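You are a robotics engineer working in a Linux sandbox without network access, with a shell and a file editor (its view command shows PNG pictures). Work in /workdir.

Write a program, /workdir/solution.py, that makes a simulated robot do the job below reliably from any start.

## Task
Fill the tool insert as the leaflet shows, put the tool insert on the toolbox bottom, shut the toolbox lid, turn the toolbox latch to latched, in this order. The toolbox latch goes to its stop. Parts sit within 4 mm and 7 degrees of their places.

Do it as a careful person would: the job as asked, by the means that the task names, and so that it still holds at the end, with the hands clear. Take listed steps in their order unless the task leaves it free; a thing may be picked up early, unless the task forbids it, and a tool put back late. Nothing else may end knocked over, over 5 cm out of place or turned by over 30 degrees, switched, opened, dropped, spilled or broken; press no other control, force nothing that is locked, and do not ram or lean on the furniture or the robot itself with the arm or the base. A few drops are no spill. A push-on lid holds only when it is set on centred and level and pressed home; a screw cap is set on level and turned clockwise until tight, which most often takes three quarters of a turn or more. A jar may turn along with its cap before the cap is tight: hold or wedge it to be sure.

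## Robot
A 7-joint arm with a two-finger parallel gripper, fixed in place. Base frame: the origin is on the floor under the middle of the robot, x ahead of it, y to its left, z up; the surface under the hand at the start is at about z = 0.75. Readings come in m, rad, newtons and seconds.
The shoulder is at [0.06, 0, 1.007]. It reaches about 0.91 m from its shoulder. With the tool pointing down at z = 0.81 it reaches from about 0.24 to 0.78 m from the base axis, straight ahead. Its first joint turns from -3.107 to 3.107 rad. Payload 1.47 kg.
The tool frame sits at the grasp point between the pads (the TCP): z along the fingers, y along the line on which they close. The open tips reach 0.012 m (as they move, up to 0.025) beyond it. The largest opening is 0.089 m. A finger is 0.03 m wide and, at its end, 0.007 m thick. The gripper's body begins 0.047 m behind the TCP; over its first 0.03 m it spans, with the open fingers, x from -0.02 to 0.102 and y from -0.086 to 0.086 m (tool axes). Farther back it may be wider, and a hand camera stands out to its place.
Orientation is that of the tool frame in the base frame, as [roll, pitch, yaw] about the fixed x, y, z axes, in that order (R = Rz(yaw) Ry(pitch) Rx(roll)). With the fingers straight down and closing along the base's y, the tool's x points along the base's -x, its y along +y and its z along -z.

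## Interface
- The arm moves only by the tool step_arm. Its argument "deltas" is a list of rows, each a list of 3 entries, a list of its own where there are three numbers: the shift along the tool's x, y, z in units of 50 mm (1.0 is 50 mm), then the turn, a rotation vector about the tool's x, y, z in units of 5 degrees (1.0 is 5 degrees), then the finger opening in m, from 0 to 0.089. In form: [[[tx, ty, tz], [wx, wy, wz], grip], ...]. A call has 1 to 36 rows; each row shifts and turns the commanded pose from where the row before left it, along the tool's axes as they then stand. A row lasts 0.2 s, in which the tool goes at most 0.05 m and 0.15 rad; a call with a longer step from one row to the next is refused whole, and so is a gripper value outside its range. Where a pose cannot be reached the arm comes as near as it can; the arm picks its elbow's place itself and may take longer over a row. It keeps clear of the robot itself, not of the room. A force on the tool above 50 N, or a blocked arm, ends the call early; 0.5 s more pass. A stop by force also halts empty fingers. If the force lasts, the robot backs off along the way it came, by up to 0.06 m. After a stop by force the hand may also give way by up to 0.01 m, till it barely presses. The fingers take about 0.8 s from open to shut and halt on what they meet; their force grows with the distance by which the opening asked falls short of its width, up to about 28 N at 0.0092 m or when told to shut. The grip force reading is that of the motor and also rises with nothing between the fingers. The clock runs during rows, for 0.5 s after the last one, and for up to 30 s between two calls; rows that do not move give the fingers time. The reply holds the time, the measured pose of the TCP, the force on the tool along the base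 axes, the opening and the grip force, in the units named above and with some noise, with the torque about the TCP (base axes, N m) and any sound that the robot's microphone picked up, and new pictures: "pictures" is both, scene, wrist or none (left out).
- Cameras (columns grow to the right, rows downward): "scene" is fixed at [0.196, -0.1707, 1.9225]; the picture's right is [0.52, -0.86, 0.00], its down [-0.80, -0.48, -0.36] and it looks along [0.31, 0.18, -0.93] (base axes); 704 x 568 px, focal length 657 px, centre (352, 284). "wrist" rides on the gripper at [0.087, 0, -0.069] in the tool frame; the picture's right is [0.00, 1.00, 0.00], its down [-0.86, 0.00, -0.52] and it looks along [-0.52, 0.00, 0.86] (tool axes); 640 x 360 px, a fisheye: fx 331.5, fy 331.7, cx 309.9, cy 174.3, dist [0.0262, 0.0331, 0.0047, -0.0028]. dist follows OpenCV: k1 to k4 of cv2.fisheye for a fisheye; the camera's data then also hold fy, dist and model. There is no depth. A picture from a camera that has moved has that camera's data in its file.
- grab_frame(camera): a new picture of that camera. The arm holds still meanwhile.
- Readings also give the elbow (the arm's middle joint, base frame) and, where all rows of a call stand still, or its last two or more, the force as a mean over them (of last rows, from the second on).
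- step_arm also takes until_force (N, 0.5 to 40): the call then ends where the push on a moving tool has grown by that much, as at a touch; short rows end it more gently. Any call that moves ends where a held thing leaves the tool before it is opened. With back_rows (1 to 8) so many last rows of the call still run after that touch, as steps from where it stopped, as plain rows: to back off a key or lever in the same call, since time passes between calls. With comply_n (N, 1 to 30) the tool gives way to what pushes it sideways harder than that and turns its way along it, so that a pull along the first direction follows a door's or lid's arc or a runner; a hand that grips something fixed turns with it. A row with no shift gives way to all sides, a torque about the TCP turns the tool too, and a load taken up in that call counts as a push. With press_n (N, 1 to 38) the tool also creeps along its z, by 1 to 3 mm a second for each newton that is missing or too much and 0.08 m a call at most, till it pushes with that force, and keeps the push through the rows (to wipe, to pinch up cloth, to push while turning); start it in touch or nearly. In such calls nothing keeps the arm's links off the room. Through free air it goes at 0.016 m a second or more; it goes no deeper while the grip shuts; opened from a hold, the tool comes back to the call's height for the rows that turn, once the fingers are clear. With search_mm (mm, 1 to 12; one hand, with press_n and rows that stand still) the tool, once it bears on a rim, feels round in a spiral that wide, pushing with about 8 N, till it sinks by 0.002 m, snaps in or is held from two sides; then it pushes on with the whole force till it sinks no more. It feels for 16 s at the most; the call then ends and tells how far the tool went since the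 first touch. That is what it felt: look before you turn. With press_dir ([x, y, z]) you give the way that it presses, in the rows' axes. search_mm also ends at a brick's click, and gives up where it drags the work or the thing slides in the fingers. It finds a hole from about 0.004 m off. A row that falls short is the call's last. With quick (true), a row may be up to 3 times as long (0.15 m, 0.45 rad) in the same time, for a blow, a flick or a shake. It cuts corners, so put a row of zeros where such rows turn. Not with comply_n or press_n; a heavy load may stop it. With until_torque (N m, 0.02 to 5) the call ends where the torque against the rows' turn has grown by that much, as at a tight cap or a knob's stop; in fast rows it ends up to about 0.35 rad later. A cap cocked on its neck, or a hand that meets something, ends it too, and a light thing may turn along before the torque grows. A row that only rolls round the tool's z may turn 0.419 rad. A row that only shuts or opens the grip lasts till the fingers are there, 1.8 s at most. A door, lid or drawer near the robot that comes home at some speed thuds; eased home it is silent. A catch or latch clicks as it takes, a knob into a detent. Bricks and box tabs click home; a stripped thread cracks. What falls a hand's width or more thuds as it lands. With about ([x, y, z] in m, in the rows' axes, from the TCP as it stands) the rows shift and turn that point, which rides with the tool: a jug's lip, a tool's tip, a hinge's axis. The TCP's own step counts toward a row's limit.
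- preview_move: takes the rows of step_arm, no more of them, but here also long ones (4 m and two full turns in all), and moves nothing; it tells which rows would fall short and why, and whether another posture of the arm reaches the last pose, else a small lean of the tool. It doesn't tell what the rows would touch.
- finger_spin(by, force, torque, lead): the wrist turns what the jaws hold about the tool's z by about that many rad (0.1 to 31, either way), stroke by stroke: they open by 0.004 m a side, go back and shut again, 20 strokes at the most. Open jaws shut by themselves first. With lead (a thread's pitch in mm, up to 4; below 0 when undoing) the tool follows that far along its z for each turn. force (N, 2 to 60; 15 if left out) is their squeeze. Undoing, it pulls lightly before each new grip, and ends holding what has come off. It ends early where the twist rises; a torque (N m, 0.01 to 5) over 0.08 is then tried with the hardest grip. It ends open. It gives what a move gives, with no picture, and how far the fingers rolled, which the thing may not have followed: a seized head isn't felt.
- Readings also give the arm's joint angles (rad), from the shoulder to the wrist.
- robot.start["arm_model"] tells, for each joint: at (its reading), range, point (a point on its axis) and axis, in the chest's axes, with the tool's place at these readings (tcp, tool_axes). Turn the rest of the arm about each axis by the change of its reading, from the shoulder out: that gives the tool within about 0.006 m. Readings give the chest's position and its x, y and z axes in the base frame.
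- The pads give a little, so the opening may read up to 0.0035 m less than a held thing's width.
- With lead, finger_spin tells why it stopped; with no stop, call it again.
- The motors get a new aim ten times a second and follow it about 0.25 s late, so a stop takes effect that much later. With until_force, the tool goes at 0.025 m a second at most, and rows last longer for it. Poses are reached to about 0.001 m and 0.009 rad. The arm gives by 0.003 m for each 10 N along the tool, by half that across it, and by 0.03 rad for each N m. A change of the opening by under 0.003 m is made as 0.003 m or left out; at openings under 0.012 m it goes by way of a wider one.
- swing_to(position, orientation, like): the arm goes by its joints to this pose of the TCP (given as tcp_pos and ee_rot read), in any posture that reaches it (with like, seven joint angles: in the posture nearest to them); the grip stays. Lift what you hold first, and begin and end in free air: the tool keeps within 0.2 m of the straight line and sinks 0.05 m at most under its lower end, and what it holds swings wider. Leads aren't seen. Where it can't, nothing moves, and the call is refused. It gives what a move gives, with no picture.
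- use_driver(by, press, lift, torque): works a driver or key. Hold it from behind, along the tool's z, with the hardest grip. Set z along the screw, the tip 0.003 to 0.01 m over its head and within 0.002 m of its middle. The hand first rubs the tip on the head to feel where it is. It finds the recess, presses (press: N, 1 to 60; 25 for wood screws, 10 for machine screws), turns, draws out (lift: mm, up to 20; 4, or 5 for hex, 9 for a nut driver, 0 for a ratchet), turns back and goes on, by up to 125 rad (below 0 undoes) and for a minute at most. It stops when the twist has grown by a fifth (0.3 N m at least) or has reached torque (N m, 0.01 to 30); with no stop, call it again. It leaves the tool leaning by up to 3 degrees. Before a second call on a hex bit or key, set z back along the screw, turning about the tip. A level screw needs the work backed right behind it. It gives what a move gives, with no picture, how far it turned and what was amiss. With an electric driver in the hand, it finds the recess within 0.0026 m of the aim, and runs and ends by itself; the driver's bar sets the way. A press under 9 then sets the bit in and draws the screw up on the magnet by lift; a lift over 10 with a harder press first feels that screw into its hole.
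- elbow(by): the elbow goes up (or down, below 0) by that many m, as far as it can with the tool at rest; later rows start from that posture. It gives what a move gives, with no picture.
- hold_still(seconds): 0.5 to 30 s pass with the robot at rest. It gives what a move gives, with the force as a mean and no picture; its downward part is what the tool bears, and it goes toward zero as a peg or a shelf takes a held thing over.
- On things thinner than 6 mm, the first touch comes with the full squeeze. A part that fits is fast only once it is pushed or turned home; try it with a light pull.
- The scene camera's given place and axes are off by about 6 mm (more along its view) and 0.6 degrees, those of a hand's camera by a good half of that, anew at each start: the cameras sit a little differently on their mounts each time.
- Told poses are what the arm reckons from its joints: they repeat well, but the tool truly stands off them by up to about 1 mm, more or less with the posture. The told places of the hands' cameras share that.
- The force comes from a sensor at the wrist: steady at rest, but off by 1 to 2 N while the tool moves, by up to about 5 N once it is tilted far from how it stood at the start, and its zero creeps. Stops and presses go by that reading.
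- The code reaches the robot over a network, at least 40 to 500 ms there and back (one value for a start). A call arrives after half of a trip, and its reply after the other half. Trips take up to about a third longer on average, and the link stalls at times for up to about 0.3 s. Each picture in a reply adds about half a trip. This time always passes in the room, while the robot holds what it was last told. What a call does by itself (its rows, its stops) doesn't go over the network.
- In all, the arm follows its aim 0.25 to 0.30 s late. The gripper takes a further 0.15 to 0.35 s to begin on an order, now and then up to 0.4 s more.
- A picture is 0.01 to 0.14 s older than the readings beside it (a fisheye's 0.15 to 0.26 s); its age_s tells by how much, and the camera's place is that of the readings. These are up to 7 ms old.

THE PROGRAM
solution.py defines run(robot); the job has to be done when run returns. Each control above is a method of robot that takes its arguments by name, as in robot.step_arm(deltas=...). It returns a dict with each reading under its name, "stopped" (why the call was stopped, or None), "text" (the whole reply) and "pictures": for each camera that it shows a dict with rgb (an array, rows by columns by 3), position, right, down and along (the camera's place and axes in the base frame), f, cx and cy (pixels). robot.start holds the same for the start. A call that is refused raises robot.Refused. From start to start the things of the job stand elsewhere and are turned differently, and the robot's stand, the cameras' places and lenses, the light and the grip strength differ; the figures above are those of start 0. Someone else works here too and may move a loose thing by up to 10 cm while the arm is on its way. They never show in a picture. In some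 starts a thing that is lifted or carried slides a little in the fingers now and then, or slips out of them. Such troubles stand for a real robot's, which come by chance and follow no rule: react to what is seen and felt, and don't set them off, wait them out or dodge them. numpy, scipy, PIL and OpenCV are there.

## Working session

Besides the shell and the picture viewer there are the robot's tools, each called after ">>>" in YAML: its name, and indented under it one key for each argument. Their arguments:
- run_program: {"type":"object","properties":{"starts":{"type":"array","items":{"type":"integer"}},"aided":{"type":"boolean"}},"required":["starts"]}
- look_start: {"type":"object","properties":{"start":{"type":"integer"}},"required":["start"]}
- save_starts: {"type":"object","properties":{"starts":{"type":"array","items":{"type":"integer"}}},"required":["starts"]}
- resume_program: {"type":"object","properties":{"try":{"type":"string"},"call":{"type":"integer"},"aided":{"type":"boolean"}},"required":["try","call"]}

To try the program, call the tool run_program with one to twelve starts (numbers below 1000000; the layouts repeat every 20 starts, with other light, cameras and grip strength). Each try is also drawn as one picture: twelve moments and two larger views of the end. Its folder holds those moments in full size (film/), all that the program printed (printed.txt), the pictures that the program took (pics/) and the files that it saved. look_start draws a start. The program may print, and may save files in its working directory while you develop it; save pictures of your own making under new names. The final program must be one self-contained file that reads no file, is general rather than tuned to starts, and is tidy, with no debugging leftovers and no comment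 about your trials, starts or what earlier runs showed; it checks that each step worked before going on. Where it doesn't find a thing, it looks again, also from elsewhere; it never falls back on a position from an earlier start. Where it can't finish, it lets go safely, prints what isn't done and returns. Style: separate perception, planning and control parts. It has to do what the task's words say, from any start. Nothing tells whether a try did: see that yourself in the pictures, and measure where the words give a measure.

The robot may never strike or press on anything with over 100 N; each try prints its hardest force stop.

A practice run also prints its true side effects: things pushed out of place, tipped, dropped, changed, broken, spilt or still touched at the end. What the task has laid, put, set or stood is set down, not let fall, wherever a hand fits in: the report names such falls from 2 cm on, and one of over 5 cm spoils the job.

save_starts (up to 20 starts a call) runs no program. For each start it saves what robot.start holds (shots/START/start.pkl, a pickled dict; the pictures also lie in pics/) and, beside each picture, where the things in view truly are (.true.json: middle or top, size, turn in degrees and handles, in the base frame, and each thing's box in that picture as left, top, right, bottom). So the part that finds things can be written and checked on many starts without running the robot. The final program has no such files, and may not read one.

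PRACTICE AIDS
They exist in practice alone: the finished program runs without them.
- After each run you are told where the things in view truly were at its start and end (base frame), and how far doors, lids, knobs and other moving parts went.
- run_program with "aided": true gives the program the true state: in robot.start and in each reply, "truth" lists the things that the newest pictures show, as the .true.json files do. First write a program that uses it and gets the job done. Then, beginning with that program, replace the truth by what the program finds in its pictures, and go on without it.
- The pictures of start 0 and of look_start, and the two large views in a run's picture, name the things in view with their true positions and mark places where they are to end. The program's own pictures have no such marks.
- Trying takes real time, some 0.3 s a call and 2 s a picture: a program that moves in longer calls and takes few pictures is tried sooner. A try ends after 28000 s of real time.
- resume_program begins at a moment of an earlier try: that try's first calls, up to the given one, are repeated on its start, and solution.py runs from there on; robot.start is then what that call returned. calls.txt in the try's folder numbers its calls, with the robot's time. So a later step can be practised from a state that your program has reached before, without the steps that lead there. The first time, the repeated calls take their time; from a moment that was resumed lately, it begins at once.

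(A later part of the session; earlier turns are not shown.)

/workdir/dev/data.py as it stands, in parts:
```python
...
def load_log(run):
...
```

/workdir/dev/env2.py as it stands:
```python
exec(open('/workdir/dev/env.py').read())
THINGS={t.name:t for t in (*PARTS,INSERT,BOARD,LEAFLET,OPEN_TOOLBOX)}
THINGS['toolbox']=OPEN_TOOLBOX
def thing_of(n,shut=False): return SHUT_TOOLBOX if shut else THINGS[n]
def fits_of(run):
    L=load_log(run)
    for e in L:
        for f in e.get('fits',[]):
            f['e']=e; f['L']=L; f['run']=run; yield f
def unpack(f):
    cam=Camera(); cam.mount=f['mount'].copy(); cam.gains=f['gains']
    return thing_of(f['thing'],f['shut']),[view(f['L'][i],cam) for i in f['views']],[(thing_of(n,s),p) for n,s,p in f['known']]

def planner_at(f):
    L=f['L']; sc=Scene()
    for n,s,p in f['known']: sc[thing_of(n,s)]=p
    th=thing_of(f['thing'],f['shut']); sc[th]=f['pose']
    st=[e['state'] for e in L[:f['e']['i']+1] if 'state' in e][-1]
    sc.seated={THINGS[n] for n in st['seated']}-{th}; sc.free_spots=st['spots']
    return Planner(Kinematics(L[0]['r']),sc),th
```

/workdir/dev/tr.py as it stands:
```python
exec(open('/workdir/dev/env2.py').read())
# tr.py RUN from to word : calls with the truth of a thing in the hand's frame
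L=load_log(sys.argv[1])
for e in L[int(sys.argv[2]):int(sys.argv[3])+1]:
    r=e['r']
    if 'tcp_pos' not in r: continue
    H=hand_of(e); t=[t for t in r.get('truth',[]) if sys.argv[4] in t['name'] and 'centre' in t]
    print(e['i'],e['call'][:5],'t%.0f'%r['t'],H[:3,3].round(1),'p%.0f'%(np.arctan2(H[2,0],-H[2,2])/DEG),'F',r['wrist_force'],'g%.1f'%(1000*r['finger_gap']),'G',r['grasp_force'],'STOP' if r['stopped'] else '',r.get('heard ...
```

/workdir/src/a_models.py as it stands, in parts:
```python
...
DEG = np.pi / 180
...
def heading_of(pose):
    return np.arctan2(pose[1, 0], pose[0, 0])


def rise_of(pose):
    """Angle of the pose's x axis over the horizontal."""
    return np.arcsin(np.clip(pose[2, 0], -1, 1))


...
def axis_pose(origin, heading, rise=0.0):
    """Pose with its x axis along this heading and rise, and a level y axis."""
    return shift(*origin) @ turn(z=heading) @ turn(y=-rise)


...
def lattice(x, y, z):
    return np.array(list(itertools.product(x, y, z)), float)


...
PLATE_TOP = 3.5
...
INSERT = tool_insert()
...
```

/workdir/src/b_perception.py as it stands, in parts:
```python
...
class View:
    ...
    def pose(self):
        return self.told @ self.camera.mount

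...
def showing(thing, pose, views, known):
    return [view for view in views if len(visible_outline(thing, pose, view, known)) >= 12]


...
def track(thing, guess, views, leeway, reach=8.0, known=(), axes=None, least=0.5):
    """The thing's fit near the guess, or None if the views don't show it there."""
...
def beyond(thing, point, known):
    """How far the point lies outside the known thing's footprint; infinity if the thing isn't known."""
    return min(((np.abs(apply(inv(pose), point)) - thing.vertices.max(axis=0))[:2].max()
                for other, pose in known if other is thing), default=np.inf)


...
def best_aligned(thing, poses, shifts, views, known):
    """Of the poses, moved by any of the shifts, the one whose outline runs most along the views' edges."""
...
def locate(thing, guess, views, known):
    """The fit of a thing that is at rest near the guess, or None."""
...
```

```bash
cd /workdir; sed -n 205,424p src/b_perception.py; sed -n 500,525p src/b_perception.py
```

```text
    @property
    def score(self):
        return np.mean(self.support) + 0.3 * self.colour - 0.05 * self.strain - 0.08 * self.aloft


def twist_rows(gradients, points, pose):
    """How the distances in the picture change with a small shift and turn of this frame."""
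    gradients = gradients @ pose[:3, :3]
    return np.c_[gradients, np.cross(apply(inv(pose), points), gradients)]


def fit_outline(thing, guess, views, leeway, reach=8.0, known=(), axes=None, mount_leeway=(0,) * 6):
    """Move the thing from the guess until its outline lies on the edges of the views.

    `leeway` tells how far it may be expected to shift along and turn about the `axes`, by default level
    ones at its origin. With `mount_leeway`, the camera's mount is corrected along with it. Each of
    several views may also be a little off by itself, as the arm's poses are.
    """
    camera, pose = views[0].camera, guess
    axes = level_frame(guess) if axes is None else axes
    on_axes = inv(axes) @ guess
    slack = np.repeat([0.004 * norm(view.eye - guess[:3, 3]) * (len(views) > 1) for view in views], 3)
    stiffness = 1 / np.maximum(np.r_[leeway, mount_leeway, slack], 1e-6) ** 2
    moved, support = np.zeros(len(stiffness)), []
    for reach in np.r_[np.geomspace(reach, 2.0, 6), 2.0, 2.0]:
        rows, misses, support = [np.zeros((0, len(moved)))], [np.zeros(0)], []
        for view, offset, own in zip(views, moved[12:].reshape(-1, 3), np.eye(len(views))):
            outline = visible_outline(thing, shift(*offset) @ pose, view, known)
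            if len(outline) < 6:
                support.append(0.0)
                continue
            normals, offsets, found = find_edges(view, outline, reach)
            points = outline[found, 0]
            slopes = view.project(points + 0.1 * np.eye(3)[:, None]) - view.project(points)
            gradients = np.einsum("anp,np->na", slopes, normals[found]) / 0.1
            rows.append(np.c_[twist_rows(gradients, points, axes), -twist_rows(gradients, points, view.pose),
                              np.kron(own, gradients)])
            misses.append(offsets[found])
            support.append(np.mean(found & (np.abs(offsets) < 1.2)))
        rows, misses = np.vstack(rows), np.concatenate(misses)
        step = np.zeros(len(moved))
        for spread in np.geomspace(reach, max(0.4, reach / 5), 6):
            weights = 0.5 / (1 + ((misses - rows @ step) / spread) ** 2)
            step = np.linalg.solve(rows.T * weights @ rows + np.diag(stiffness),
                                   rows.T @ (weights * misses) - stiffness * moved)
        moved += step
        axes = axes @ shift(*step[:3]) @ turn(*step[3:6])
        pose = axes @ on_axes
        camera.mount = camera.mount @ shift(*step[6:9]) @ turn(*step[9:12])
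    return Fit(pose, support, norm((moved * stiffness ** 0.5)[12:].reshape(-1, 3), axis=1).max())


def colour_share(view, colour, points, known):
    """For each of the points that the view shows, the chance that it has this colour."""
    points = points[view.shows(points, known)]
    return colour_chance(tint(view.sample(view.project(points)[None])[0]), colour) if len(points) else np.zeros(0)


def showing(thing, pose, views, known):
    return [view for view in views if len(visible_outline(thing, pose, view, known)) >= 12]


def colour_match(thing, pose, views, known):
    """How much of the thing shows its colours; nothing for a socket that looks more like another one."""
    def share(probes):
        chances = np.concatenate([colour_share(view, colour, apply(pose, points), known)
                                  for view in views for colour, points in probes])
        return chances.mean() if len(chances) else 0.0

    own = [(colour, points) for colour, weight, points in thing.probes if weight > 0 and colour != "wood"]
    if not thing.is_socket:
        return share(own)
    (colour, points), = own
    rival = max(share([(other, points)]) for other in SLEEVES if other not in (colour, "white"))
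    return share(own) * (rival < (0.1 if colour == "white" else share(own)))


def track(thing, guess, views, leeway, reach=8.0, known=(), axes=None, least=0.5):
    """The thing's fit near the guess, or None if the views don't show it there."""
    views = showing(thing, guess, views, known)
    if not views:
        return None
    fit = fit_outline(thing, guess, views, leeway, reach, known, axes)
    fit.colour = colour_match(thing, fit.pose, views, known)
    return fit if min(fit.support) >= least and fit.strain < 2.5 else None


def search(thing, rest, views, area, cell, known=(), count=3):
    """The poses in this area, resting so, at which the thing's colours suit the views best, with their scores."""
    margin = int(max(norm(points, axis=1).max() for _, _, points in thing.probes) / cell) + 2
    xs, ys = (np.arange(low - margin * cell, high + margin * cell, cell) for low, high in area.T[:2])
    ground = np.stack(np.broadcast_arrays(xs[:, None], ys, 0.0), axis=-1)
    masks = [view.uncovered(known) for view in views]
    pixels, maps, probes = {}, {}, []
    for colour, weight, points in thing.probes:
        for point in apply(rest, points):
            level = 4 * round(point[2] / 4)
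            if level not in pixels:
                pixels[level] = [view.project(ground + level * UP).astype(np.float32) for view in views]
            if (colour, level) not in maps:
                seen = sum(view.sample(at, mask) for view, at, mask in zip(views, pixels[level], masks))
                votes = sum(view.sample(at, mask * view.chance(colour))
                            for view, at, mask in zip(views, pixels[level], masks))
                maps[colour, level] = (votes + 0.02) / (seen + 0.06)
            probes.append((maps[colour, level], weight, point))
    shape = len(xs) - 2 * margin, len(ys) - 2 * margin
    headings = [0.0] if rest[2, 0] > 0.9 else np.linspace(0, 2 * np.pi, min(max(4 * margin, 24), 120), endpoint=False)
    best, best_heading = np.full(shape, -np.inf, np.float32), np.zeros(shape)
    for heading in headings:
        score, spin = np.zeros(shape, np.float32), turn(z=heading)
        for votes, weight, point in probes:
            i, j = margin + np.round(apply(spin, point)[:2] / cell).astype(int)
            score += np.float32(weight) * votes[i:i + shape[0], j:j + shape[1]]
        best_heading[score > best] = heading
        best = np.maximum(best, score)
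    best = best / sum(max(weight, 0) for _, weight, _ in probes)
    found, gap = [], max(2, int(10 / cell), margin // 4)
    for _ in range(count):
        i, j = np.unravel_index(cv2.GaussianBlur(best, (0, 0), 0.6).argmax(), shape)
        found.append((best[i, j], shift(xs[margin + i], ys[margin + j]) @ turn(z=best_heading[i, j]) @ rest))
        best[max(i - gap, 0):i + gap, max(j - gap, 0):j + gap] = -1
    return found


def square_around(point, half):
    return np.array([point - half, point + half])


def end_for_end(part, pose):
    """The part turned round about the middle of its coloured stretch."""
    if part.is_socket:
        return pose @ turn(z=np.pi)
    middle = part.probes[0][2].mean(axis=0)
    turned = turn(z=np.pi) @ frame(pose[:3, :3])
    origin = apply(pose, middle) - apply(turned, middle)
    return shift(*origin[:2], pose[2, 3]) @ turned


def beyond(thing, point, known):
    """How far the point lies outside the known thing's footprint; infinity if the thing isn't known."""
    return min(((np.abs(apply(inv(pose), point)) - thing.vertices.max(axis=0))[:2].max()
                for other, pose in known if other is thing), default=np.inf)


def grounds(point, known):
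    """The heights of the open surfaces on which a part may rest at this point: the table and the board."""
    off_board, off_insert = beyond(BOARD, point, known), beyond(INSERT, point, known)
    return [ground for ground, here in ((0.0, off_board > -6), (BOARD_TOP, off_board < 6 or off_board == np.inf))
            if here and off_insert > 0]


def settle(part, fit, known):
    """Give the fit the height and tilt of the part's rest if it is near to one. Tells whether it is possible at all."""
    pose = fit.pose
    rest = part.rests[0 if stands(pose) else -1]
    rise, floors = rise_of(pose if stands(pose) else rest), grounds(pose[:3, 3], known)
    for ground in floors:
        if abs(rest[2, 3] + ground - pose[2, 3]) < 3 and abs(rise - rise_of(pose)) < 5 * DEG:
            fit.pose = axis_pose((*pose[:2, 3], rest[2, 3] + ground), heading_of(pose), rise)
            return True
    fit.aloft = True
    return pose[2, 3] > rest[2, 3] + min(floors, default=PLATE_TOP) - 3


def wide_apart(views, point):
    """Whether the views look at the point from sides different enough to tell its height."""
    ways = unit([view.eye - point for view in views]).reshape(-1, 3)
    return (ways @ ways.T).min(initial=1.0) < np.cos(35 * DEG)


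def best_aligned(thing, poses, shifts, views, known):
    """Of the poses, moved by any of the shifts, the one whose outline runs most along the views' edges."""
    scores = np.zeros((len(poses), len(shifts)))
    for (score, pose), view in itertools.product(zip(scores, poses), views):
        outline = visible_outline(thing, pose, view, known)
        if len(outline):
            along = unit(view.project(outline[:, 0] + 0.1 * outline[:, 1]) - view.project(outline[:, 0]))
            pixels = np.clip(view.project(outline[:, 0] + shifts[:, None]), 2, view.size - 3)
            across, lengthwise = (norm(view.sample(pixels + way) - view.sample(pixels - way), axis=2)
                                  for way in (along[:, ::-1] * (1, -1), along))
            score += np.tanh((across - lengthwise) / (0.15 * view.sample(pixels).mean(axis=2) + 0.01)).mean(axis=1)
    pose, offset = np.unravel_index(scores.argmax(), scores.shape)
    return shift(*shifts[offset]) @ poses[pose]


def locate(thing, guess, views, known):
    """The fit of a thing that is at rest near the guess, or None."""
    views, lies, reach = showing(thing, guess, views, known), not stands(guess), 10
    if thing.is_socket:
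        headings, span = heading_of(guess) + np.arange(-30, 31, 15) * DEG, np.arange(-10, 10.1, 1.0)
        turned = [axis_pose(guess[:3, 3], heading, rise_of(guess)) for heading in headings]
        guess, reach = best_aligned(thing, turned if lies else [guess], lattice(span, span, [0]), views, known), 6
    in_depth = isinstance(thing, Part) and wide_apart(views, guess[:3, 3])
    fit = track(thing, guess, views, (8, 8, 6 * in_depth, 0, 0.1 * in_depth * lies, 0.3 * lies), reach, known)
    return fit if fit and (not in_depth or settle(thing, fit, known)) else None


def calibrate(camera, thing, guess, views):
    """Correct the camera's mount so that views from all sides agree on a thing. Returns its pose, or None."""
    span, turned = np.arange(-18, 18.1, 2.0), [guess @ turn(z=spin * DEG) for spin in (-4, -2, 0, 2, 4)]
    seen = {}
    for view in views:
        aligned = best_aligned(thing, turned, lattice(span, span, span[1::4]), [view], ())
        fit = track(thing, aligned, [view], (4, 4, 6, 0, 0, 0.05))
        if fit and fit.support[0] > 0.7:
            seen[view] = fit.pose
    if len(seen) < 4:
        return None
    rows = np.vstack([np.c_[np.eye(3)[:, :2], -view.pose[:3, :3]] for view in seen])
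    places = np.concatenate([pose[:3, 3] - guess[2, 3] * UP for pose in seen.values()])
    x, y, *offset = np.linalg.lstsq(rows, places, rcond=None)[0]
    before, camera.mount = camera.mount, camera.mount @ shift(*offset)
    pose = axis_pose((x, y, guess[2, 3]), heading_of(next(iter(seen.values()))))
    fit = fit_outline(thing, pose, list(seen), (4, 4, 0.1, 0, 0, 0.05), 6, mount_leeway=(4, 4, 4, 0.01, 0.01, 0.01))
    if min(fit.support) > 0.65 and fit.strain < 2.5:
        return fit.pose
    camera.mount = before
    return None




def hex_first(socket, pose, views):
    """The socket's pose, turned round if the views show that its x axis points to the drive end."""
    ends, lead = (pose, end_for_end(socket, pose)), 0.0
    for (sign, end), view in itertools.product(zip((1, -1), ends), views):
        if unit(view.eye - end[:3, 3]) @ end[:3, 0] > 0.5 and view.shows(apply(end, [(12.5, 0, 0)]))[0]:
            lead += sign * (hex_evidence(socket, end, view) + 0.12)
    return ends[int(lead < 0)]


def tab_is_covered(pose, views):
    """Whether the black latch hides the red tab of the toolbox at this pose."""
    chances = [colour_share(view, "lid", apply(pose, SHUT_TAB), ()) for view in views]
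    return max((chance.mean() for chance in chances if len(chance)), default=1.0) < 0.25


def bare_table(views, spots):
    """Those of the spots round which the views show nothing but the table."""
    patch = np.vstack([radius * circle(12) for radius in (12, 30, 55, 85)])
    chances = [np.concatenate([colour_share(view, "wood", spot + patch, ()) for view in views]) for spot in spots]
    return [spot for spot, chance in zip(spots, chances) if len(chance) >= len(patch) and chance.mean() > 0.9]
```

```bash
cd /workdir; for r in "219 224" "249 253" "266 269" "297 300"; do python dev/tr.py 028_start178 $r green; echo; done; python dev/tr.py 028_start178 233 238 pink;  python dev/tr.py 028_start178 326 332 pink; python - <<'E'
exec(open('/workdir/dev/env2.py').read())
L=load_log('028_start178'); last=None
for e in L[195:]:
    t={x['name']:x for x in e['r'].get('truth',[])}
    if 'tool insert' in t and 'pink wrench socket' in t:
        s=(t['tool insert']['centre'],t['tool insert']['yaw'],t['pink wrench socket']['centre'],t['pink wrench socket']['yaw'],t['pink wrench socket']['tilt'])
        if s!=last: print(e['i'],s)
        last=s
E
python dev/see.py 028_start178 216 270 keep_up green
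```

```text
219 step_ t590 [ 579.3 -134.1  861.9] p-10 F [0.7, -0.2, 0.2] g24.0 G 0.1   (array([ 565., -129.,  766.]), array([ 1.7,  0.7, 97.1]), 0)
220 step_ t593 [ 578.8 -133.5  816.6] p-10 F [0.7, 0.0, 0.1] g24.0 G 0.0   (array([ 565., -129.,  766.]), array([-5.5,  1.1, 52.3]), 0)
221 step_ t594 [ 578.9 -133.5  817. ] p-10 F [0.6, 0.1, 0.0] g24.0 G 0.2   (array([ 565., -129.,  766.]), array([-5.5,  1.1, 52.8]), 0)
222 step_ t598 [ 577.8 -133.2  797.6] p-10 F [0.9, 0.1, 1.2] g24.0 G 0.5 STOP  (array([ 565., -129.,  766.]), array([-7.9,  1.1, 33.4]), 0)
223 step_ t600 [ 577.9 -133.2  797.7] p-10 F [0.3, -0.2, 0.2] g31.9 G 0.1   (array([ 565., -129.,  766.]), array([-7.9,  0.9, 33.6]), 0)
224 step_ t604 [ 578.8 -133.9  867.5] p-10 F [0.4, -0.1, 0.1] g31.9 G 0.1   (array([ 564., -128.,  766.]), array([  1.8,  -0.2, 102.7]), 0)

249 step_ t680 [ 558.9 -140.8  826.3] p20 F [0.1, -0.4, -0.1] g24.0 G 0.1   (array([ 563., -128.,  766.]), array([-7.9,  0.8, 61.3]), 0)
250 step_ t681 [ 558.8 -140.9  826.4] p20 F [0.0, -0.3, 0.0] g24.0 G 0.2   (array([ 563., -128.,  766.]), array([-7.8,  0.9, 61.4]), 0)
251 step_ t686 [ 559.2 -141.   800.9] p20 F [0.3, -0.1, 0.1] g24.0 G 0.1   (array([ 563., -128.,  766.]), array([ 0.9,  0.4, 37.4]), 0)
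252 step_ t688 [ 559.4 -141.3  802. ] p20 F [1.2, -0.7, 2.6] g0.0 G 21.9   (array([ 563., -127.,  766.]), array([ 1.5, -0.2, 38.9]), 0)
253 step_ t689 [ 559.  -140.7  801.9] p20 F [1.4, -1.3, 2.6] g7.9 G 0.4   (array([ 563., -127.,  767.]), array([ 1.4,  0.3, 37.7]), 0)

266 step_ t730 [ 562.9 -140.2  826.1] p20 F [0.5, 0.1, 0.4] g24.0 G 0.1   (array([ 563., -127.,  766.]), array([-8.1,  0.1, 61. ]), 0)
267 step_ t731 [ 563.1 -140.4  826.4] p20 F [0.4, 0.0, 0.3] g24.0 G 0.0   (array([ 563., -127.,  766.]), array([-7.9, -0.1, 61.4]), 0)
268 step_ t735 [ 562.7 -139.7  801.1] p20 F [0.6, 0.1, 0.3] g24.0 G 0.1   (array([ 563., -127.,  766.]), array([ 0. ,  0.3, 37.3]), 0)
269 step_ t737 [ 563.2 -140.4  802.6] p20 F [0.5, -0.7, 2.8] g0.0 G 21.9   (array([ 563., -127.,  766.]), array([ 0.2, -0.3, 39. ]), 0)

297 step_ t830 [ 564.8 -135.6  798.5] p-10 F [0.8, -0.1, 0.0] g24.0 G 0.0   (array([ 563., -127.,  766.]), array([-2.9, -0.5, 33.5]), 0)
298 step_ t832 [ 564.8 -135.6  798.6] p-10 F [0.8, 0.0, 0.4] g14.3 G 27.3   (array([ 562., -127.,  767.]), array([-3.3,  0.4, 32.7]), 0)
299 step_ t833 [ 564.7 -135.6  798.6] p-10 F [0.8, 0.0, 0.4] g14.3 G 27.8   (array([ 562., -127.,  767.]), array([-3.3,  0.3, 32.7]), 0)
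300 step_ t836 [ 564.7 -135.2  868.3] p-10 F [0.6, -0.2, -0.1] g14.3 G 27.9   (array([ 562., -127.,  836.]), array([-2.8,  0.4, 33.3]), 0)

233 step_ t626 [ 586.2 -133.1  861.8] p-31 F [0.4, -0.2, 0.0] g27.3 G 0.0   (array([ 584., -122.,  762.]), array([ 42.6, -20.3,  88.7]), 87)
234 step_ t629 [ 586.4 -133.   816.6] p-31 F [0.5, -0.4, 0.2] g27.3 G 0.1   (array([ 584., -122.,  762.]), array([20.2, -8.3, 51.3]), 87)
235 step_ t630 [ 586.4 -133.1  816.8] p-31 F [0.5, -0.5, 0.2] g27.3 G 0.0   (array([ 584., -122.,  762.]), array([20.2, -8.3, 51.5]), 87)
236 step_ t634 [ 586.6 -135.   800.1] p-31 F [0.6, -0.9, 1.1] g27.3 G 0.2 STOP  (array([ 584., -122.,  762.]), array([10.5, -3.1, 38.8]), 87)
237 step_ t636 [ 586.6 -135.   800. ] p-31 F [0.9, -0.5, -0.1] g34.8 G 0.0   (array([ 584., -122.,  762.]), array([10.4, -3.1, 38.8]), 87)
238 step_ t640 [ 586.  -134.7  874.5] p-31 F [0.6, 0.1, 0.0] g35.2 G 0.0   (array([ 583., -121.,  762.]), array([ 47.3, -22. , 100.6]), 87)
326 swing t898 [ 582.  -129.3  910.7] p33 F [0.6, 0.2, -0.1] g26.4 G 0.1   (array([ 582., -121.,  762.]), array([-72.7,  22.8, 128. ]), 87)
327 swing t899 [ 582.7 -128.8  855.5] p33 F [1.1, 0.2, -0.6] g26.4 G 0.0   (array([ 582., -121.,  762.]), array([-44.3,  12.9,  81.7]), 87)
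328 step_ t900 [ 582.4 -128.8  855.4] p33 F [0.8, -0.3, -0.2] g26.4 G 0.0   (array([ 582., -121.,  762.]), array([-43.8,  13.1,  81.8]), 87)
329 step_ t904 [ 582.2 -128.2  810.6] p33 F [0.8, -0.1, 0.5] g26.4 G 0.0   (array([ 580., -120.,  762.]), array([-20.6,   3.4,  44.7]), 87)
330 step_ t905 [ 582.2 -128.4  810.8] p33 F [0.5, 0.0, 0.3] g26.4 G 0.2   (array([ 580., -120.,  762.]), array([-20.5,   3.3,  45. ]), 87)
331 step_ t907 [ 581.7 -129.   810.9] p33 F [0.7, -0.6, 0.3] g34.3 G 0.0   (array([ 577., -119.,  762.]), array([-20.4,   0.4,  45.8]), 87)
332 step_ t910 [ 582.1 -128.4  872.9] p33 F [0.8, -0.1, -0.1] g34.3 G 0.1   (array([ 577., -118.,  762.]), array([-53.1,  10.5,  97.5]), 87)
195 ([0.531, -0.061, 0.782], -37.0, [0.691, -0.029, 0.771], -92.0, 0)
201 ([0.531, -0.061, 0.782], -37.0, [0.69, -0.029, 0.771], -92.0, 0)
203 ([0.531, -0.061, 0.782], -37.0, [0.691, -0.029, 0.841], -92.0, 0)
204 ([0.531, -0.061, 0.782], -37.0, [0.585, -0.123, 0.762], 169.0, 88)
224 ([0.529, -0.06, 0.782], -37.0, [0.584, -0.122, 0.762], 169.0, 87)
237 ([0.529, -0.06, 0.782], -38.0, [0.584, -0.122, 0.762], 169.0, 87)
238 ([0.528, -0.059, 0.782], -38.0, [0.583, -0.121, 0.762], 170.0, 87)
253 ([0.528, -0.059, 0.782], -38.0, [0.582, -0.121, 0.762], 170.0, 87)
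298 ([0.528, -0.059, 0.782], -38.0, [0.582, -0.121, 0.762], 169.0, 87)
329 ([0.526, -0.058, 0.782], -38.0, [0.58, -0.12, 0.762], 170.0, 87)
331 ([0.523, -0.056, 0.782], -38.0, [0.577, -0.119, 0.762], 169.0, 87)
332 ([0.523, -0.056, 0.782], -38.0, [0.577, -0.118, 0.762], 169.0, 87)
219 keep_up True est [ 1.3 -0.6 96.3] rise 90 true [ 1.7  0.7 97.1] tilt 0 yaw 46.0 gap 24.0
221 keep_up True est [-6.4  0.2 52. ] rise 90 true [-5.5  1.1 52.8] tilt 0 yaw 46.0 gap 24.0
248 keep_up True est [-21.9  -0.1 103.5] rise 90 true [-23.1   1.  103.8] tilt 0 yaw 47.0 gap 24.0
250 keep_up True est [-6.7 -0.3 61. ] rise 90 true [-7.8  0.9 61.4] tilt 0 yaw 47.0 gap 24.0
265 keep_up True est [-22.6  -0.7 103.1] rise 90 true [-23.4   0.2 103.4] tilt 0 yaw 46.0 gap 24.0
267 keep_up True est [-7.3 -0.8 61. ] rise 90 true [-7.9 -0.1 61.4] tilt 0 yaw 46.0 gap 24.0
```

View /workdir/v/a.png

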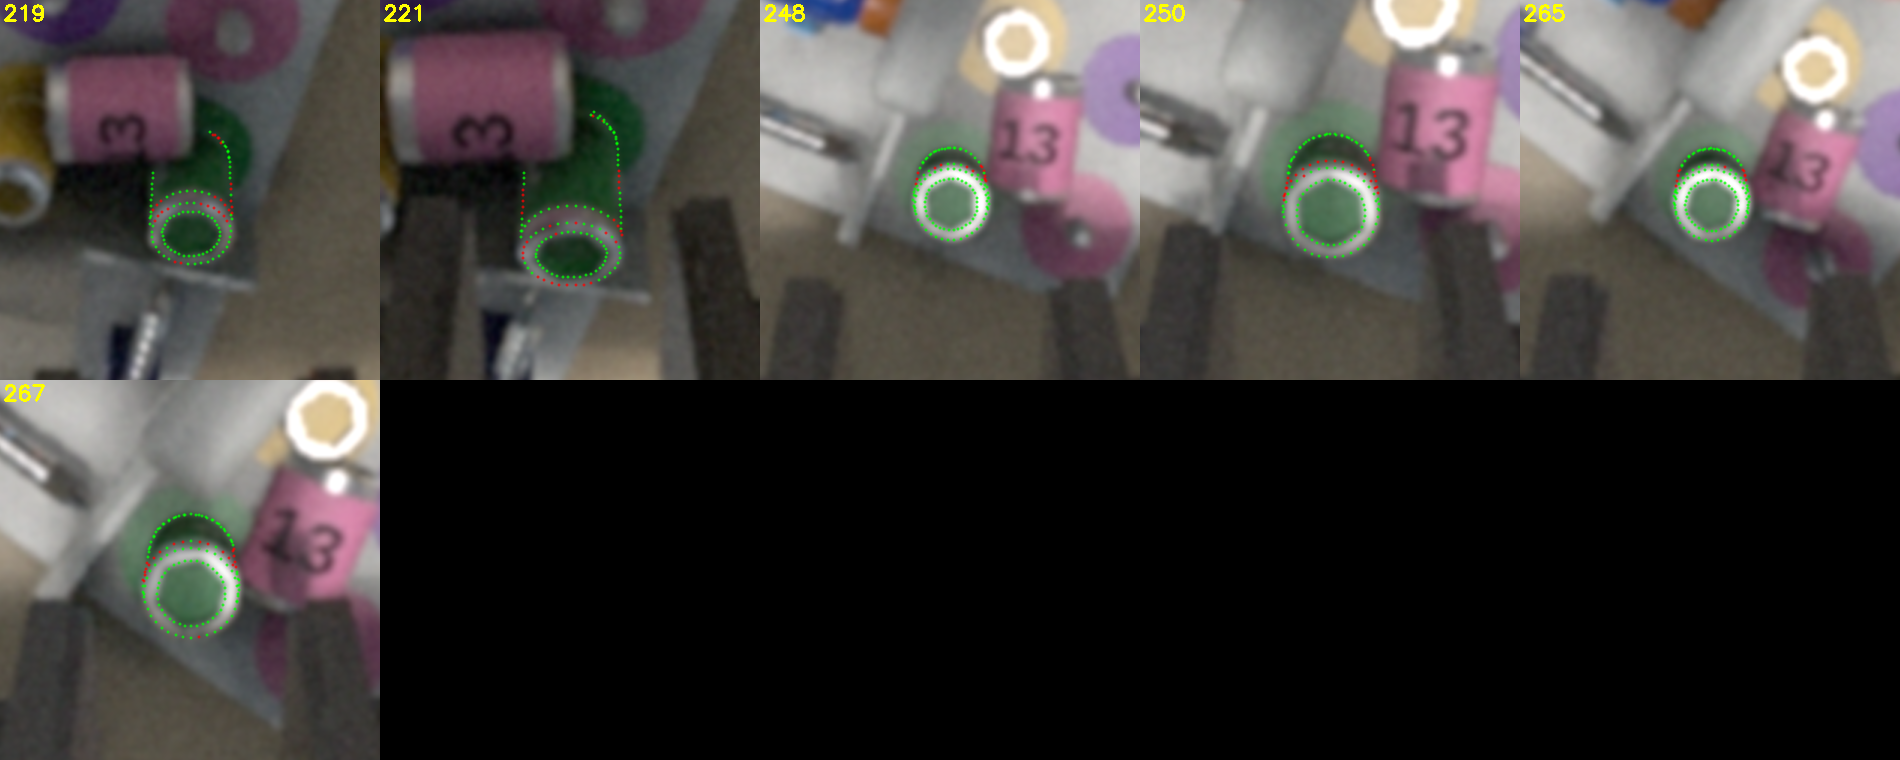

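```bash
cd /workdir; cat > dev/w13.py <<'E'
exec(open('/workdir/dev/env2.py').read())
import glob
# sockets that truly lie on the insert: how good are the fits
for r in sorted(glob.glob('/workdir/runs/02[0-9]_*')):
    try: F=list(fits_of(r[14:]))
    except Exception: continue
    for f in F:
        if f['who']=='locate' and 'socket' in f['thing'] and 'board' not in f['thing'] and len(f['views'])>1:
            t=[t for t in f['e']['r'].get('truth',[]) if t['name'].split()[0]==f['thing'].split()[0]]
            if not t or t[0]['tilt']<20 or t[0]['tilt']>160: continue
            c=1000*np.array(t[0]['centre']); th,V,K=unpack(f)
            if beyond(INSERT,c,K)>0 or norm(f['guess'][:3,3]-c)>14: continue
            fit=locate(th,f['guess'],V,K)
            rest=axis_pose((*f['guess'][:2,3],th.rests[-1][2,3]+PLATE_TOP+0.4),heading_of(f['guess']),0)
            headings, span = heading_of(rest) + np.arange(-30, 31, 15) * DEG, np.arange(-10, 10.1, 1.0)
            g=best_aligned(th,[axis_pose(rest[:3,3],h,0) for h in headings],lattice(span,span,[0]),showing(th,rest,V,K),K)
            f2=track(th,g,V,(8,8,0.3,0,0,0.3),6,K)
            d=lambda fit: fit and (np.round(fit.support,2),(fit.pose[:3,3]-c).round(1),'r%.0f'%(rise_of(fit.pose)/DEG),'s%.1f'%fit.strain,'%.2f'%fit.score)
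            print(r[14:],f['e']['i'],f['thing'][:5],c[2],t[0]['tilt'],d(fit),'|',d(f2))
E
python dev/w13.py | sed 's/array//g'
```

```text
020_start75 258 purpl 762.0 90 (([0.67, 0.75]), ([1.7, 0. , 4.1]), 'r3', 's1.0', '0.81') | (([0.82, 0.74]), ([0.7, 0.1, 0.4]), 'r-0', 's0.6', '1.00')
020_start75 266 purpl 762.0 90 (([0.69, 0.58]), ([0.4, 0.5, 1.8]), 'r-4', 's0.2', '0.76') | (([0.66, 0.61]), ([-0.1,  1.1,  0.5]), 'r0', 's0.9', '0.80')
020_start75 274 purpl 762.0 90 (([0.62, 0.81]), ([1.4, 0. , 1.4]), 'r-1', 's0.5', '0.82') | (([0.74, 0.8 ]), ([0.8, 0.2, 0.4]), 'r0', 's0.3', '0.97')
020_start75 283 purpl 762.0 90 (([0.73, 0.82]), ([ 1.8, -0.8,  2.7]), 'r-2', 's0.6', '0.89') | (([0.57, 0.82]), ([ 0.9, -0.4,  0.5]), 'r-0', 's0.8', '0.88')
020_start75 291 purpl 762.0 90 (([0.65, 0.76]), ([ 1.8, -0.3,  4.3]), 'r3', 's0.4', '0.87') | (([0.65, 0.6 ]), ([ 0.9, -0.4,  0.6]), 'r0', 's1.6', '0.78')
020_start75 299 purpl 762.0 90 (([0.61, 0.73]), ([ 1.6, -0.3,  3.8]), 'r1', 's0.7', '0.80') | (([0.62, 0.56]), ([ 1. , -0.3,  0.6]), 'r-0', 's1.5', '0.74')
020_start75 307 purpl 762.0 90 (([0.69, 0.73]), ([ 1.6, -0.4,  4.2]), 'r3', 's0.2', '0.87') | (([0.59, 0.71]), ([ 1. , -0.7,  0.6]), 'r-0', 's1.6', '0.81')
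020_start75 315 purpl 762.0 90 (([0.64, 0.81]), ([ 1.7, -0.4,  4.2]), 'r4', 's0.4', '0.88') | (([0.58, 0.66]), ([ 1.3, -0.8,  0.6]), 'r-0', 's1.8', '0.76')
020_start75 325 purpl 762.0 90 (([0.7 , 0.69]), ([ 0.5, -0.6,  3.7]), 'r3', 's0.9', '0.85') | (([0.61, 0.78]), ([0.4, 0.8, 0.6]), 'r-0', 's1.4', '0.89')
022_start75 8 purpl 762.0 90 (([0.71, 0.73]), ([ 1.7, -0.4,  3.8]), 'r2', 's0.8', '0.82') | (([0.64, 0.76]), ([ 0.8, -0.3,  0.4]), 'r0', 's0.6', '0.90')
022_start75 30 purpl 762.0 91 (([0.7 , 0.73]), ([ 2. , -0.7,  4. ]), 'r4', 's0.6', '0.89') | (([0.62, 0.66]), ([ 1.8, -1. ,  0.6]), 'r-0', 's1.7', '0.81')
028_start178 216 pink  762.0 88 (([0.59, 0.88]), ([-1.3, -1.9,  4.3]), 'r1', 's0.4', '0.84') | (([0.8, 0.9]), ([-0.5, -0.1,  1. ]), 'r0', 's0.7', '1.03')
028_start178 230 pink  762.0 87 (([0.55, 0.9 ]), ([-1.7, -2.2,  4.6]), 'r1', 's0.3', '0.83') | (([0.82, 0.91]), ([-0.9,  0.2,  1. ]), 'r0', 's0.6', '1.03')
028_start178 245 pink  762.0 87 (([0.59, 0.9 ]), ([-2.4, -2.9,  4.7]), 'r1', 's0.8', '0.81') | (([0.59, 0.93]), ([-1.1, -0.8,  1.1]), 'r0', 's1.1', '0.91')
028_start178 260 pink  762.0 87 (([0.63, 0.54]), ([-1. , -1.9,  3.6]), 'r-0', 's0.1', '0.71') | (([0.62, 0.62]), ([-0.5,  0.1,  1. ]), 'r-0', 's0.7', '0.78')
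028_start178 277 pink  762.0 87 None | (([0.63, 0.52]), ([-0.9, -0. ,  1. ]), 'r-0', 's0.6', '0.75')
028_start178 291 pink  762.0 87 None | (([0.63, 0.66]), ([-0.4,  0.8,  1. ]), 'r-0', 's1.8', '0.76')
028_start178 315 pink  762.0 87 (([0.8 , 0.88]), ([-0.7,  0.2,  1.7]), 'r2', 's0.2', '0.94') | (([0.81, 0.88]), ([-0.8, -0.1,  1. ]), 'r0', 's0.8', '1.00')
028_start178 323 pink  762.0 87 (([0.65, 0.6 ]), ([-0.7,  0.3,  2.1]), 'r-3', 's0.4', '0.75') | (([0.63, 0.63]), ([-0.8, -0. ,  1. ]), 'r-0', 's0.8', '0.77')
028_start178 338 pink  762.0 87 (([0.65, 0.65]), ([-1. ,  0.1,  2.3]), 'r-4', 's0.3', '0.82') | (([0.66, 0.63]), ([-1.2, -0.4,  1. ]), 'r-0', 's0.7', '0.83')
028_start178 347 pink  762.0 87 (([0.7 , 0.57]), ([-1.3,  0. ,  2.1]), 'r-3', 's0.1', '0.79') | (([0.65, 0.56]), ([-1.3, -0.3,  1. ]), 'r-0', 's0.7', '0.79')
028_start178 357 pink  762.0 87 (([0.71, 0.8 ]), ([-0.7,  0.6,  2. ]), 'r-6', 's0.2', '0.92') | (([0.62, 0.72]), ([-0.7,  0.5,  1. ]), 'r-0', 's1.5', '0.83')
028_start178 365 pink  762.0 87 (([0.67, 0.84]), ([-0.8,  0.4,  1.6]), 'r-6', 's0.2', '0.91') | (([0.59, 0.68]), ([-0.8,  0.4,  1. ]), 'r-0', 's1.1', '0.79')
```

```bash
cd /workdir; grep -n "def hand_boxes" -B8 -A22 src/a_models.py; grep -n "INSERT_BOXES\|^HANDLE\|^PLATE" -A6 src/a_models.py | head -60; cat dev/mc.py
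```

```text
355-
356-def finger_boxes(gap):
357-    tip, inner = finger_tip(gap), gap / 2
358-    steps = ((7.0, tip), (12.5, tip - 10), (32.0, tip - 37), (52.0, tip - 53))
359-    return [box((-15.5, 15.5), (side * inner, side * (inner + thick)), (-80, end))
360-            for thick, end in steps for side in (1, -1)]
361-
362-
363:def hand_boxes(gap):
364-    return finger_boxes(gap) + [box((-37, 37), (-51, 51), (-150, -47)),
365-                                box((30, 106), (-22, 22), (-150, -63)),
366-                                box((-56, -33), (-20, 20), (-150, -82))]
367-
368-
211:PLATE_TOP = 3.5
212-SOCKET_LENGTH = 25.0
213-SQUARE_DRIVE = 6.35
214-
215-# The parts in the order of the leaflet. The insert's frame lies in the middle of its plate's
216-# top, with x toward the pegs.
217-SCREWDRIVERS = (
--
247:PLATE = box((-114, 114), (-50.5, 50.5), (-PLATE_TOP, 0))
248:HANDLE = box((47.3, 59.3), (-16, 16), (42, 60.5))
249-WALLS = (HANDLE, box((50.5, 55.5), (-16, 16), (0, 42)), box((50.5, 55.5), (-50.5, 50.5), (0, 20)),
250-         box((-116, -112.3), (-51.5, 51.5), (-4.5, 18)))
251-CRADLES = {
252-    "navy": (box((-93, -88), (-50, -16.3), (0, 19.5)), box((13.3, 18.6), (-39.1, -27.4), (0, 20.5))),
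253-    "black": (box((-103, -98), (10, 28), (0, 19)), box((-7.6, -2.4), (14.3, 23.9), (0, 19.6)),
254-              box((26.6, 29.3), (14.9, 23.2), (0, 16.5))),
--
260:INSERT_BOXES = WALLS + sum(CRADLES.values(), ())
261-
262-
263-def straight_mark(colour, start, end, outward):
264-    way = np.subtract(end, start)
265-    return colour, np.linspace(start, end, int(norm(way) / 6) + 2), unit(way), outward
266-
exec(open('/workdir/dev/env2.py').read())
import collections,time,copy
# random falls of one socket: can the planner get at it?
seed=int(sys.argv[1]); rng=np.random.default_rng(seed); C=collections.Counter(); t0=time.time()
S=[]
for run in ('024_start99','024_start95','024_start92','023_start81','023_start85','024_start98'):
    L=load_log(run); S+=[(L[0]['r'],e['state']) for e in L if e.get('state',{}).get('step')=='seat' and 4<=len(e['state']['seated'])<10]
n=0
while n<int(sys.argv[2]):
    start,st=S[rng.integers(len(S))]; sc=Scene()
    for nm,s,p in st['known']: sc[thing_of(nm,s)]=p
    sc.seated={THINGS[x] for x in st['seated']}; sc.free_spots=st['spots']
    un=[p for p in SOCKETS if p not in sc.seated]
    if not un: continue
    part=un[0]; r=part.width/2
    if BOARD not in sc: continue
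    where=rng.choice(['insert','edge','between'])
    if where=='insert': xy=apply(sc[INSERT],(rng.uniform(20,114),rng.uniform(-50,50),0))[:2]; h=rng.uniform(0,6.28)
    elif where=='edge':
        a=rng.integers(4)*np.pi/2; half=(50,65)[int(round(a/(np.pi/2)))%2]
        xy=apply(sc[BOARD]@turn(z=a),(half+r+rng.uniform(0,3),rng.uniform(-45,45),0))[:2]; h=heading_of(sc[BOARD])+a+np.pi/2+rng.normal(0,.05)
    else:
        u=rng.uniform(); xy=(u*sc[BOARD][:2,3]+(1-u)*apply(sc[INSERT],(84,0,0))[:2])+rng.normal(0,25,2); h=rng.uniform(0,6.28)
    K=sc.known(part); P=np.r_[xy,0]
    g=PLATE_TOP if beyond(INSERT,P,K)<0 else BOARD_TOP if beyond(BOARD,P,K)<0 else 0
    pose=axis_pose((*xy,TABLE+g+r),h); pts=apply(pose,lattice(np.linspace(-12.5+r*.5,12.5-r*.5,5),[0],[0]))
    ok=True
    for th,p in K:
        q=apply(inv(p),pts)
        if th is INSERT: d=min(box_distance(q,[*INSERT_BOXES,PLATE]).min(), cdist(q[:,:2],PEGS).min()-2.5)
        elif th is BOARD: d=box_distance(q,[BOARD_SLAB]).min()
        else: sp=sc.spheres([th]); d=(cdist(pts,sp[:,:3])-sp[:,3]).min()
        ok&=d>r-0.6
    if not ok: continue
    n+=1; sc[part]=pose; pl=Planner(Kinematics(start),sc); steps=[]
    for k in range(6):
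        er,gr=pl.first_doable(pl.errands_for(part))
        if er is None: steps.append('STUCK'); break
        if er.thing is part: steps.append('ends' if er.by_the_ends else 'tilt' if len(er.holds)==2 else 'level'); break
        steps.append('insert' if er.thing is INSERT else 'nb'); sc.seated.discard(er.thing)
        sc.place(er.thing,pl.place_for(er,inv(gr))[1])
    key=({0:'table',PLATE_TOP:'insert',BOARD_TOP:'board'}[g]+('-edge' if where=='edge' else ''),' '.join(steps)); C[key]+=1
    if steps[-1]=='STUCK':
        ers=list(pl.errands_aside(part)); K2=sc.obstacles(part)
        for er in ers:
            best=[]
            for c,held in er.holds:
                for e2,stc in stances(part,sc[part],(0,-5,5,-10,10,-15,15)):
                    way=[shift(z=h)@stc@inv(held) for h in (70,25,0)]; gap=er.width+OPEN_TO_TAKE
                    rooms={th.name:round(hand_clearance(way[-1],gap,sc.spheres([th]),3.5),1) for th in sc if th is not part}
                    best.append((min(rooms.values()),round(lowest_point(way[-1],gap)-TABLE,1),pl.posture(way,K2) is not None if min(rooms.values())>0 else None,{k:v for k,v in rooms.items() if v<1}))
            best.sort(key=lambda b:-min(b[0],b[1]-0.7)); print('   ',er.by_the_ends,len(er.places),best[:2],round(norm(sc[part][:2,3]-(60,0))),apply(inv(sc[BOARD]),sc[part][:3,3]).round(1))
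    if steps[-1] in('STUCK','nb','insert'): print(key,part.name,apply(inv(sc[INSERT]),pose[:3,3]).round(0),round(wrap(h-heading_of(sc[INSERT]))/DEG),flush=True)
for k in sorted(C): print(k,C[k])
print(time.time()-t0)
```

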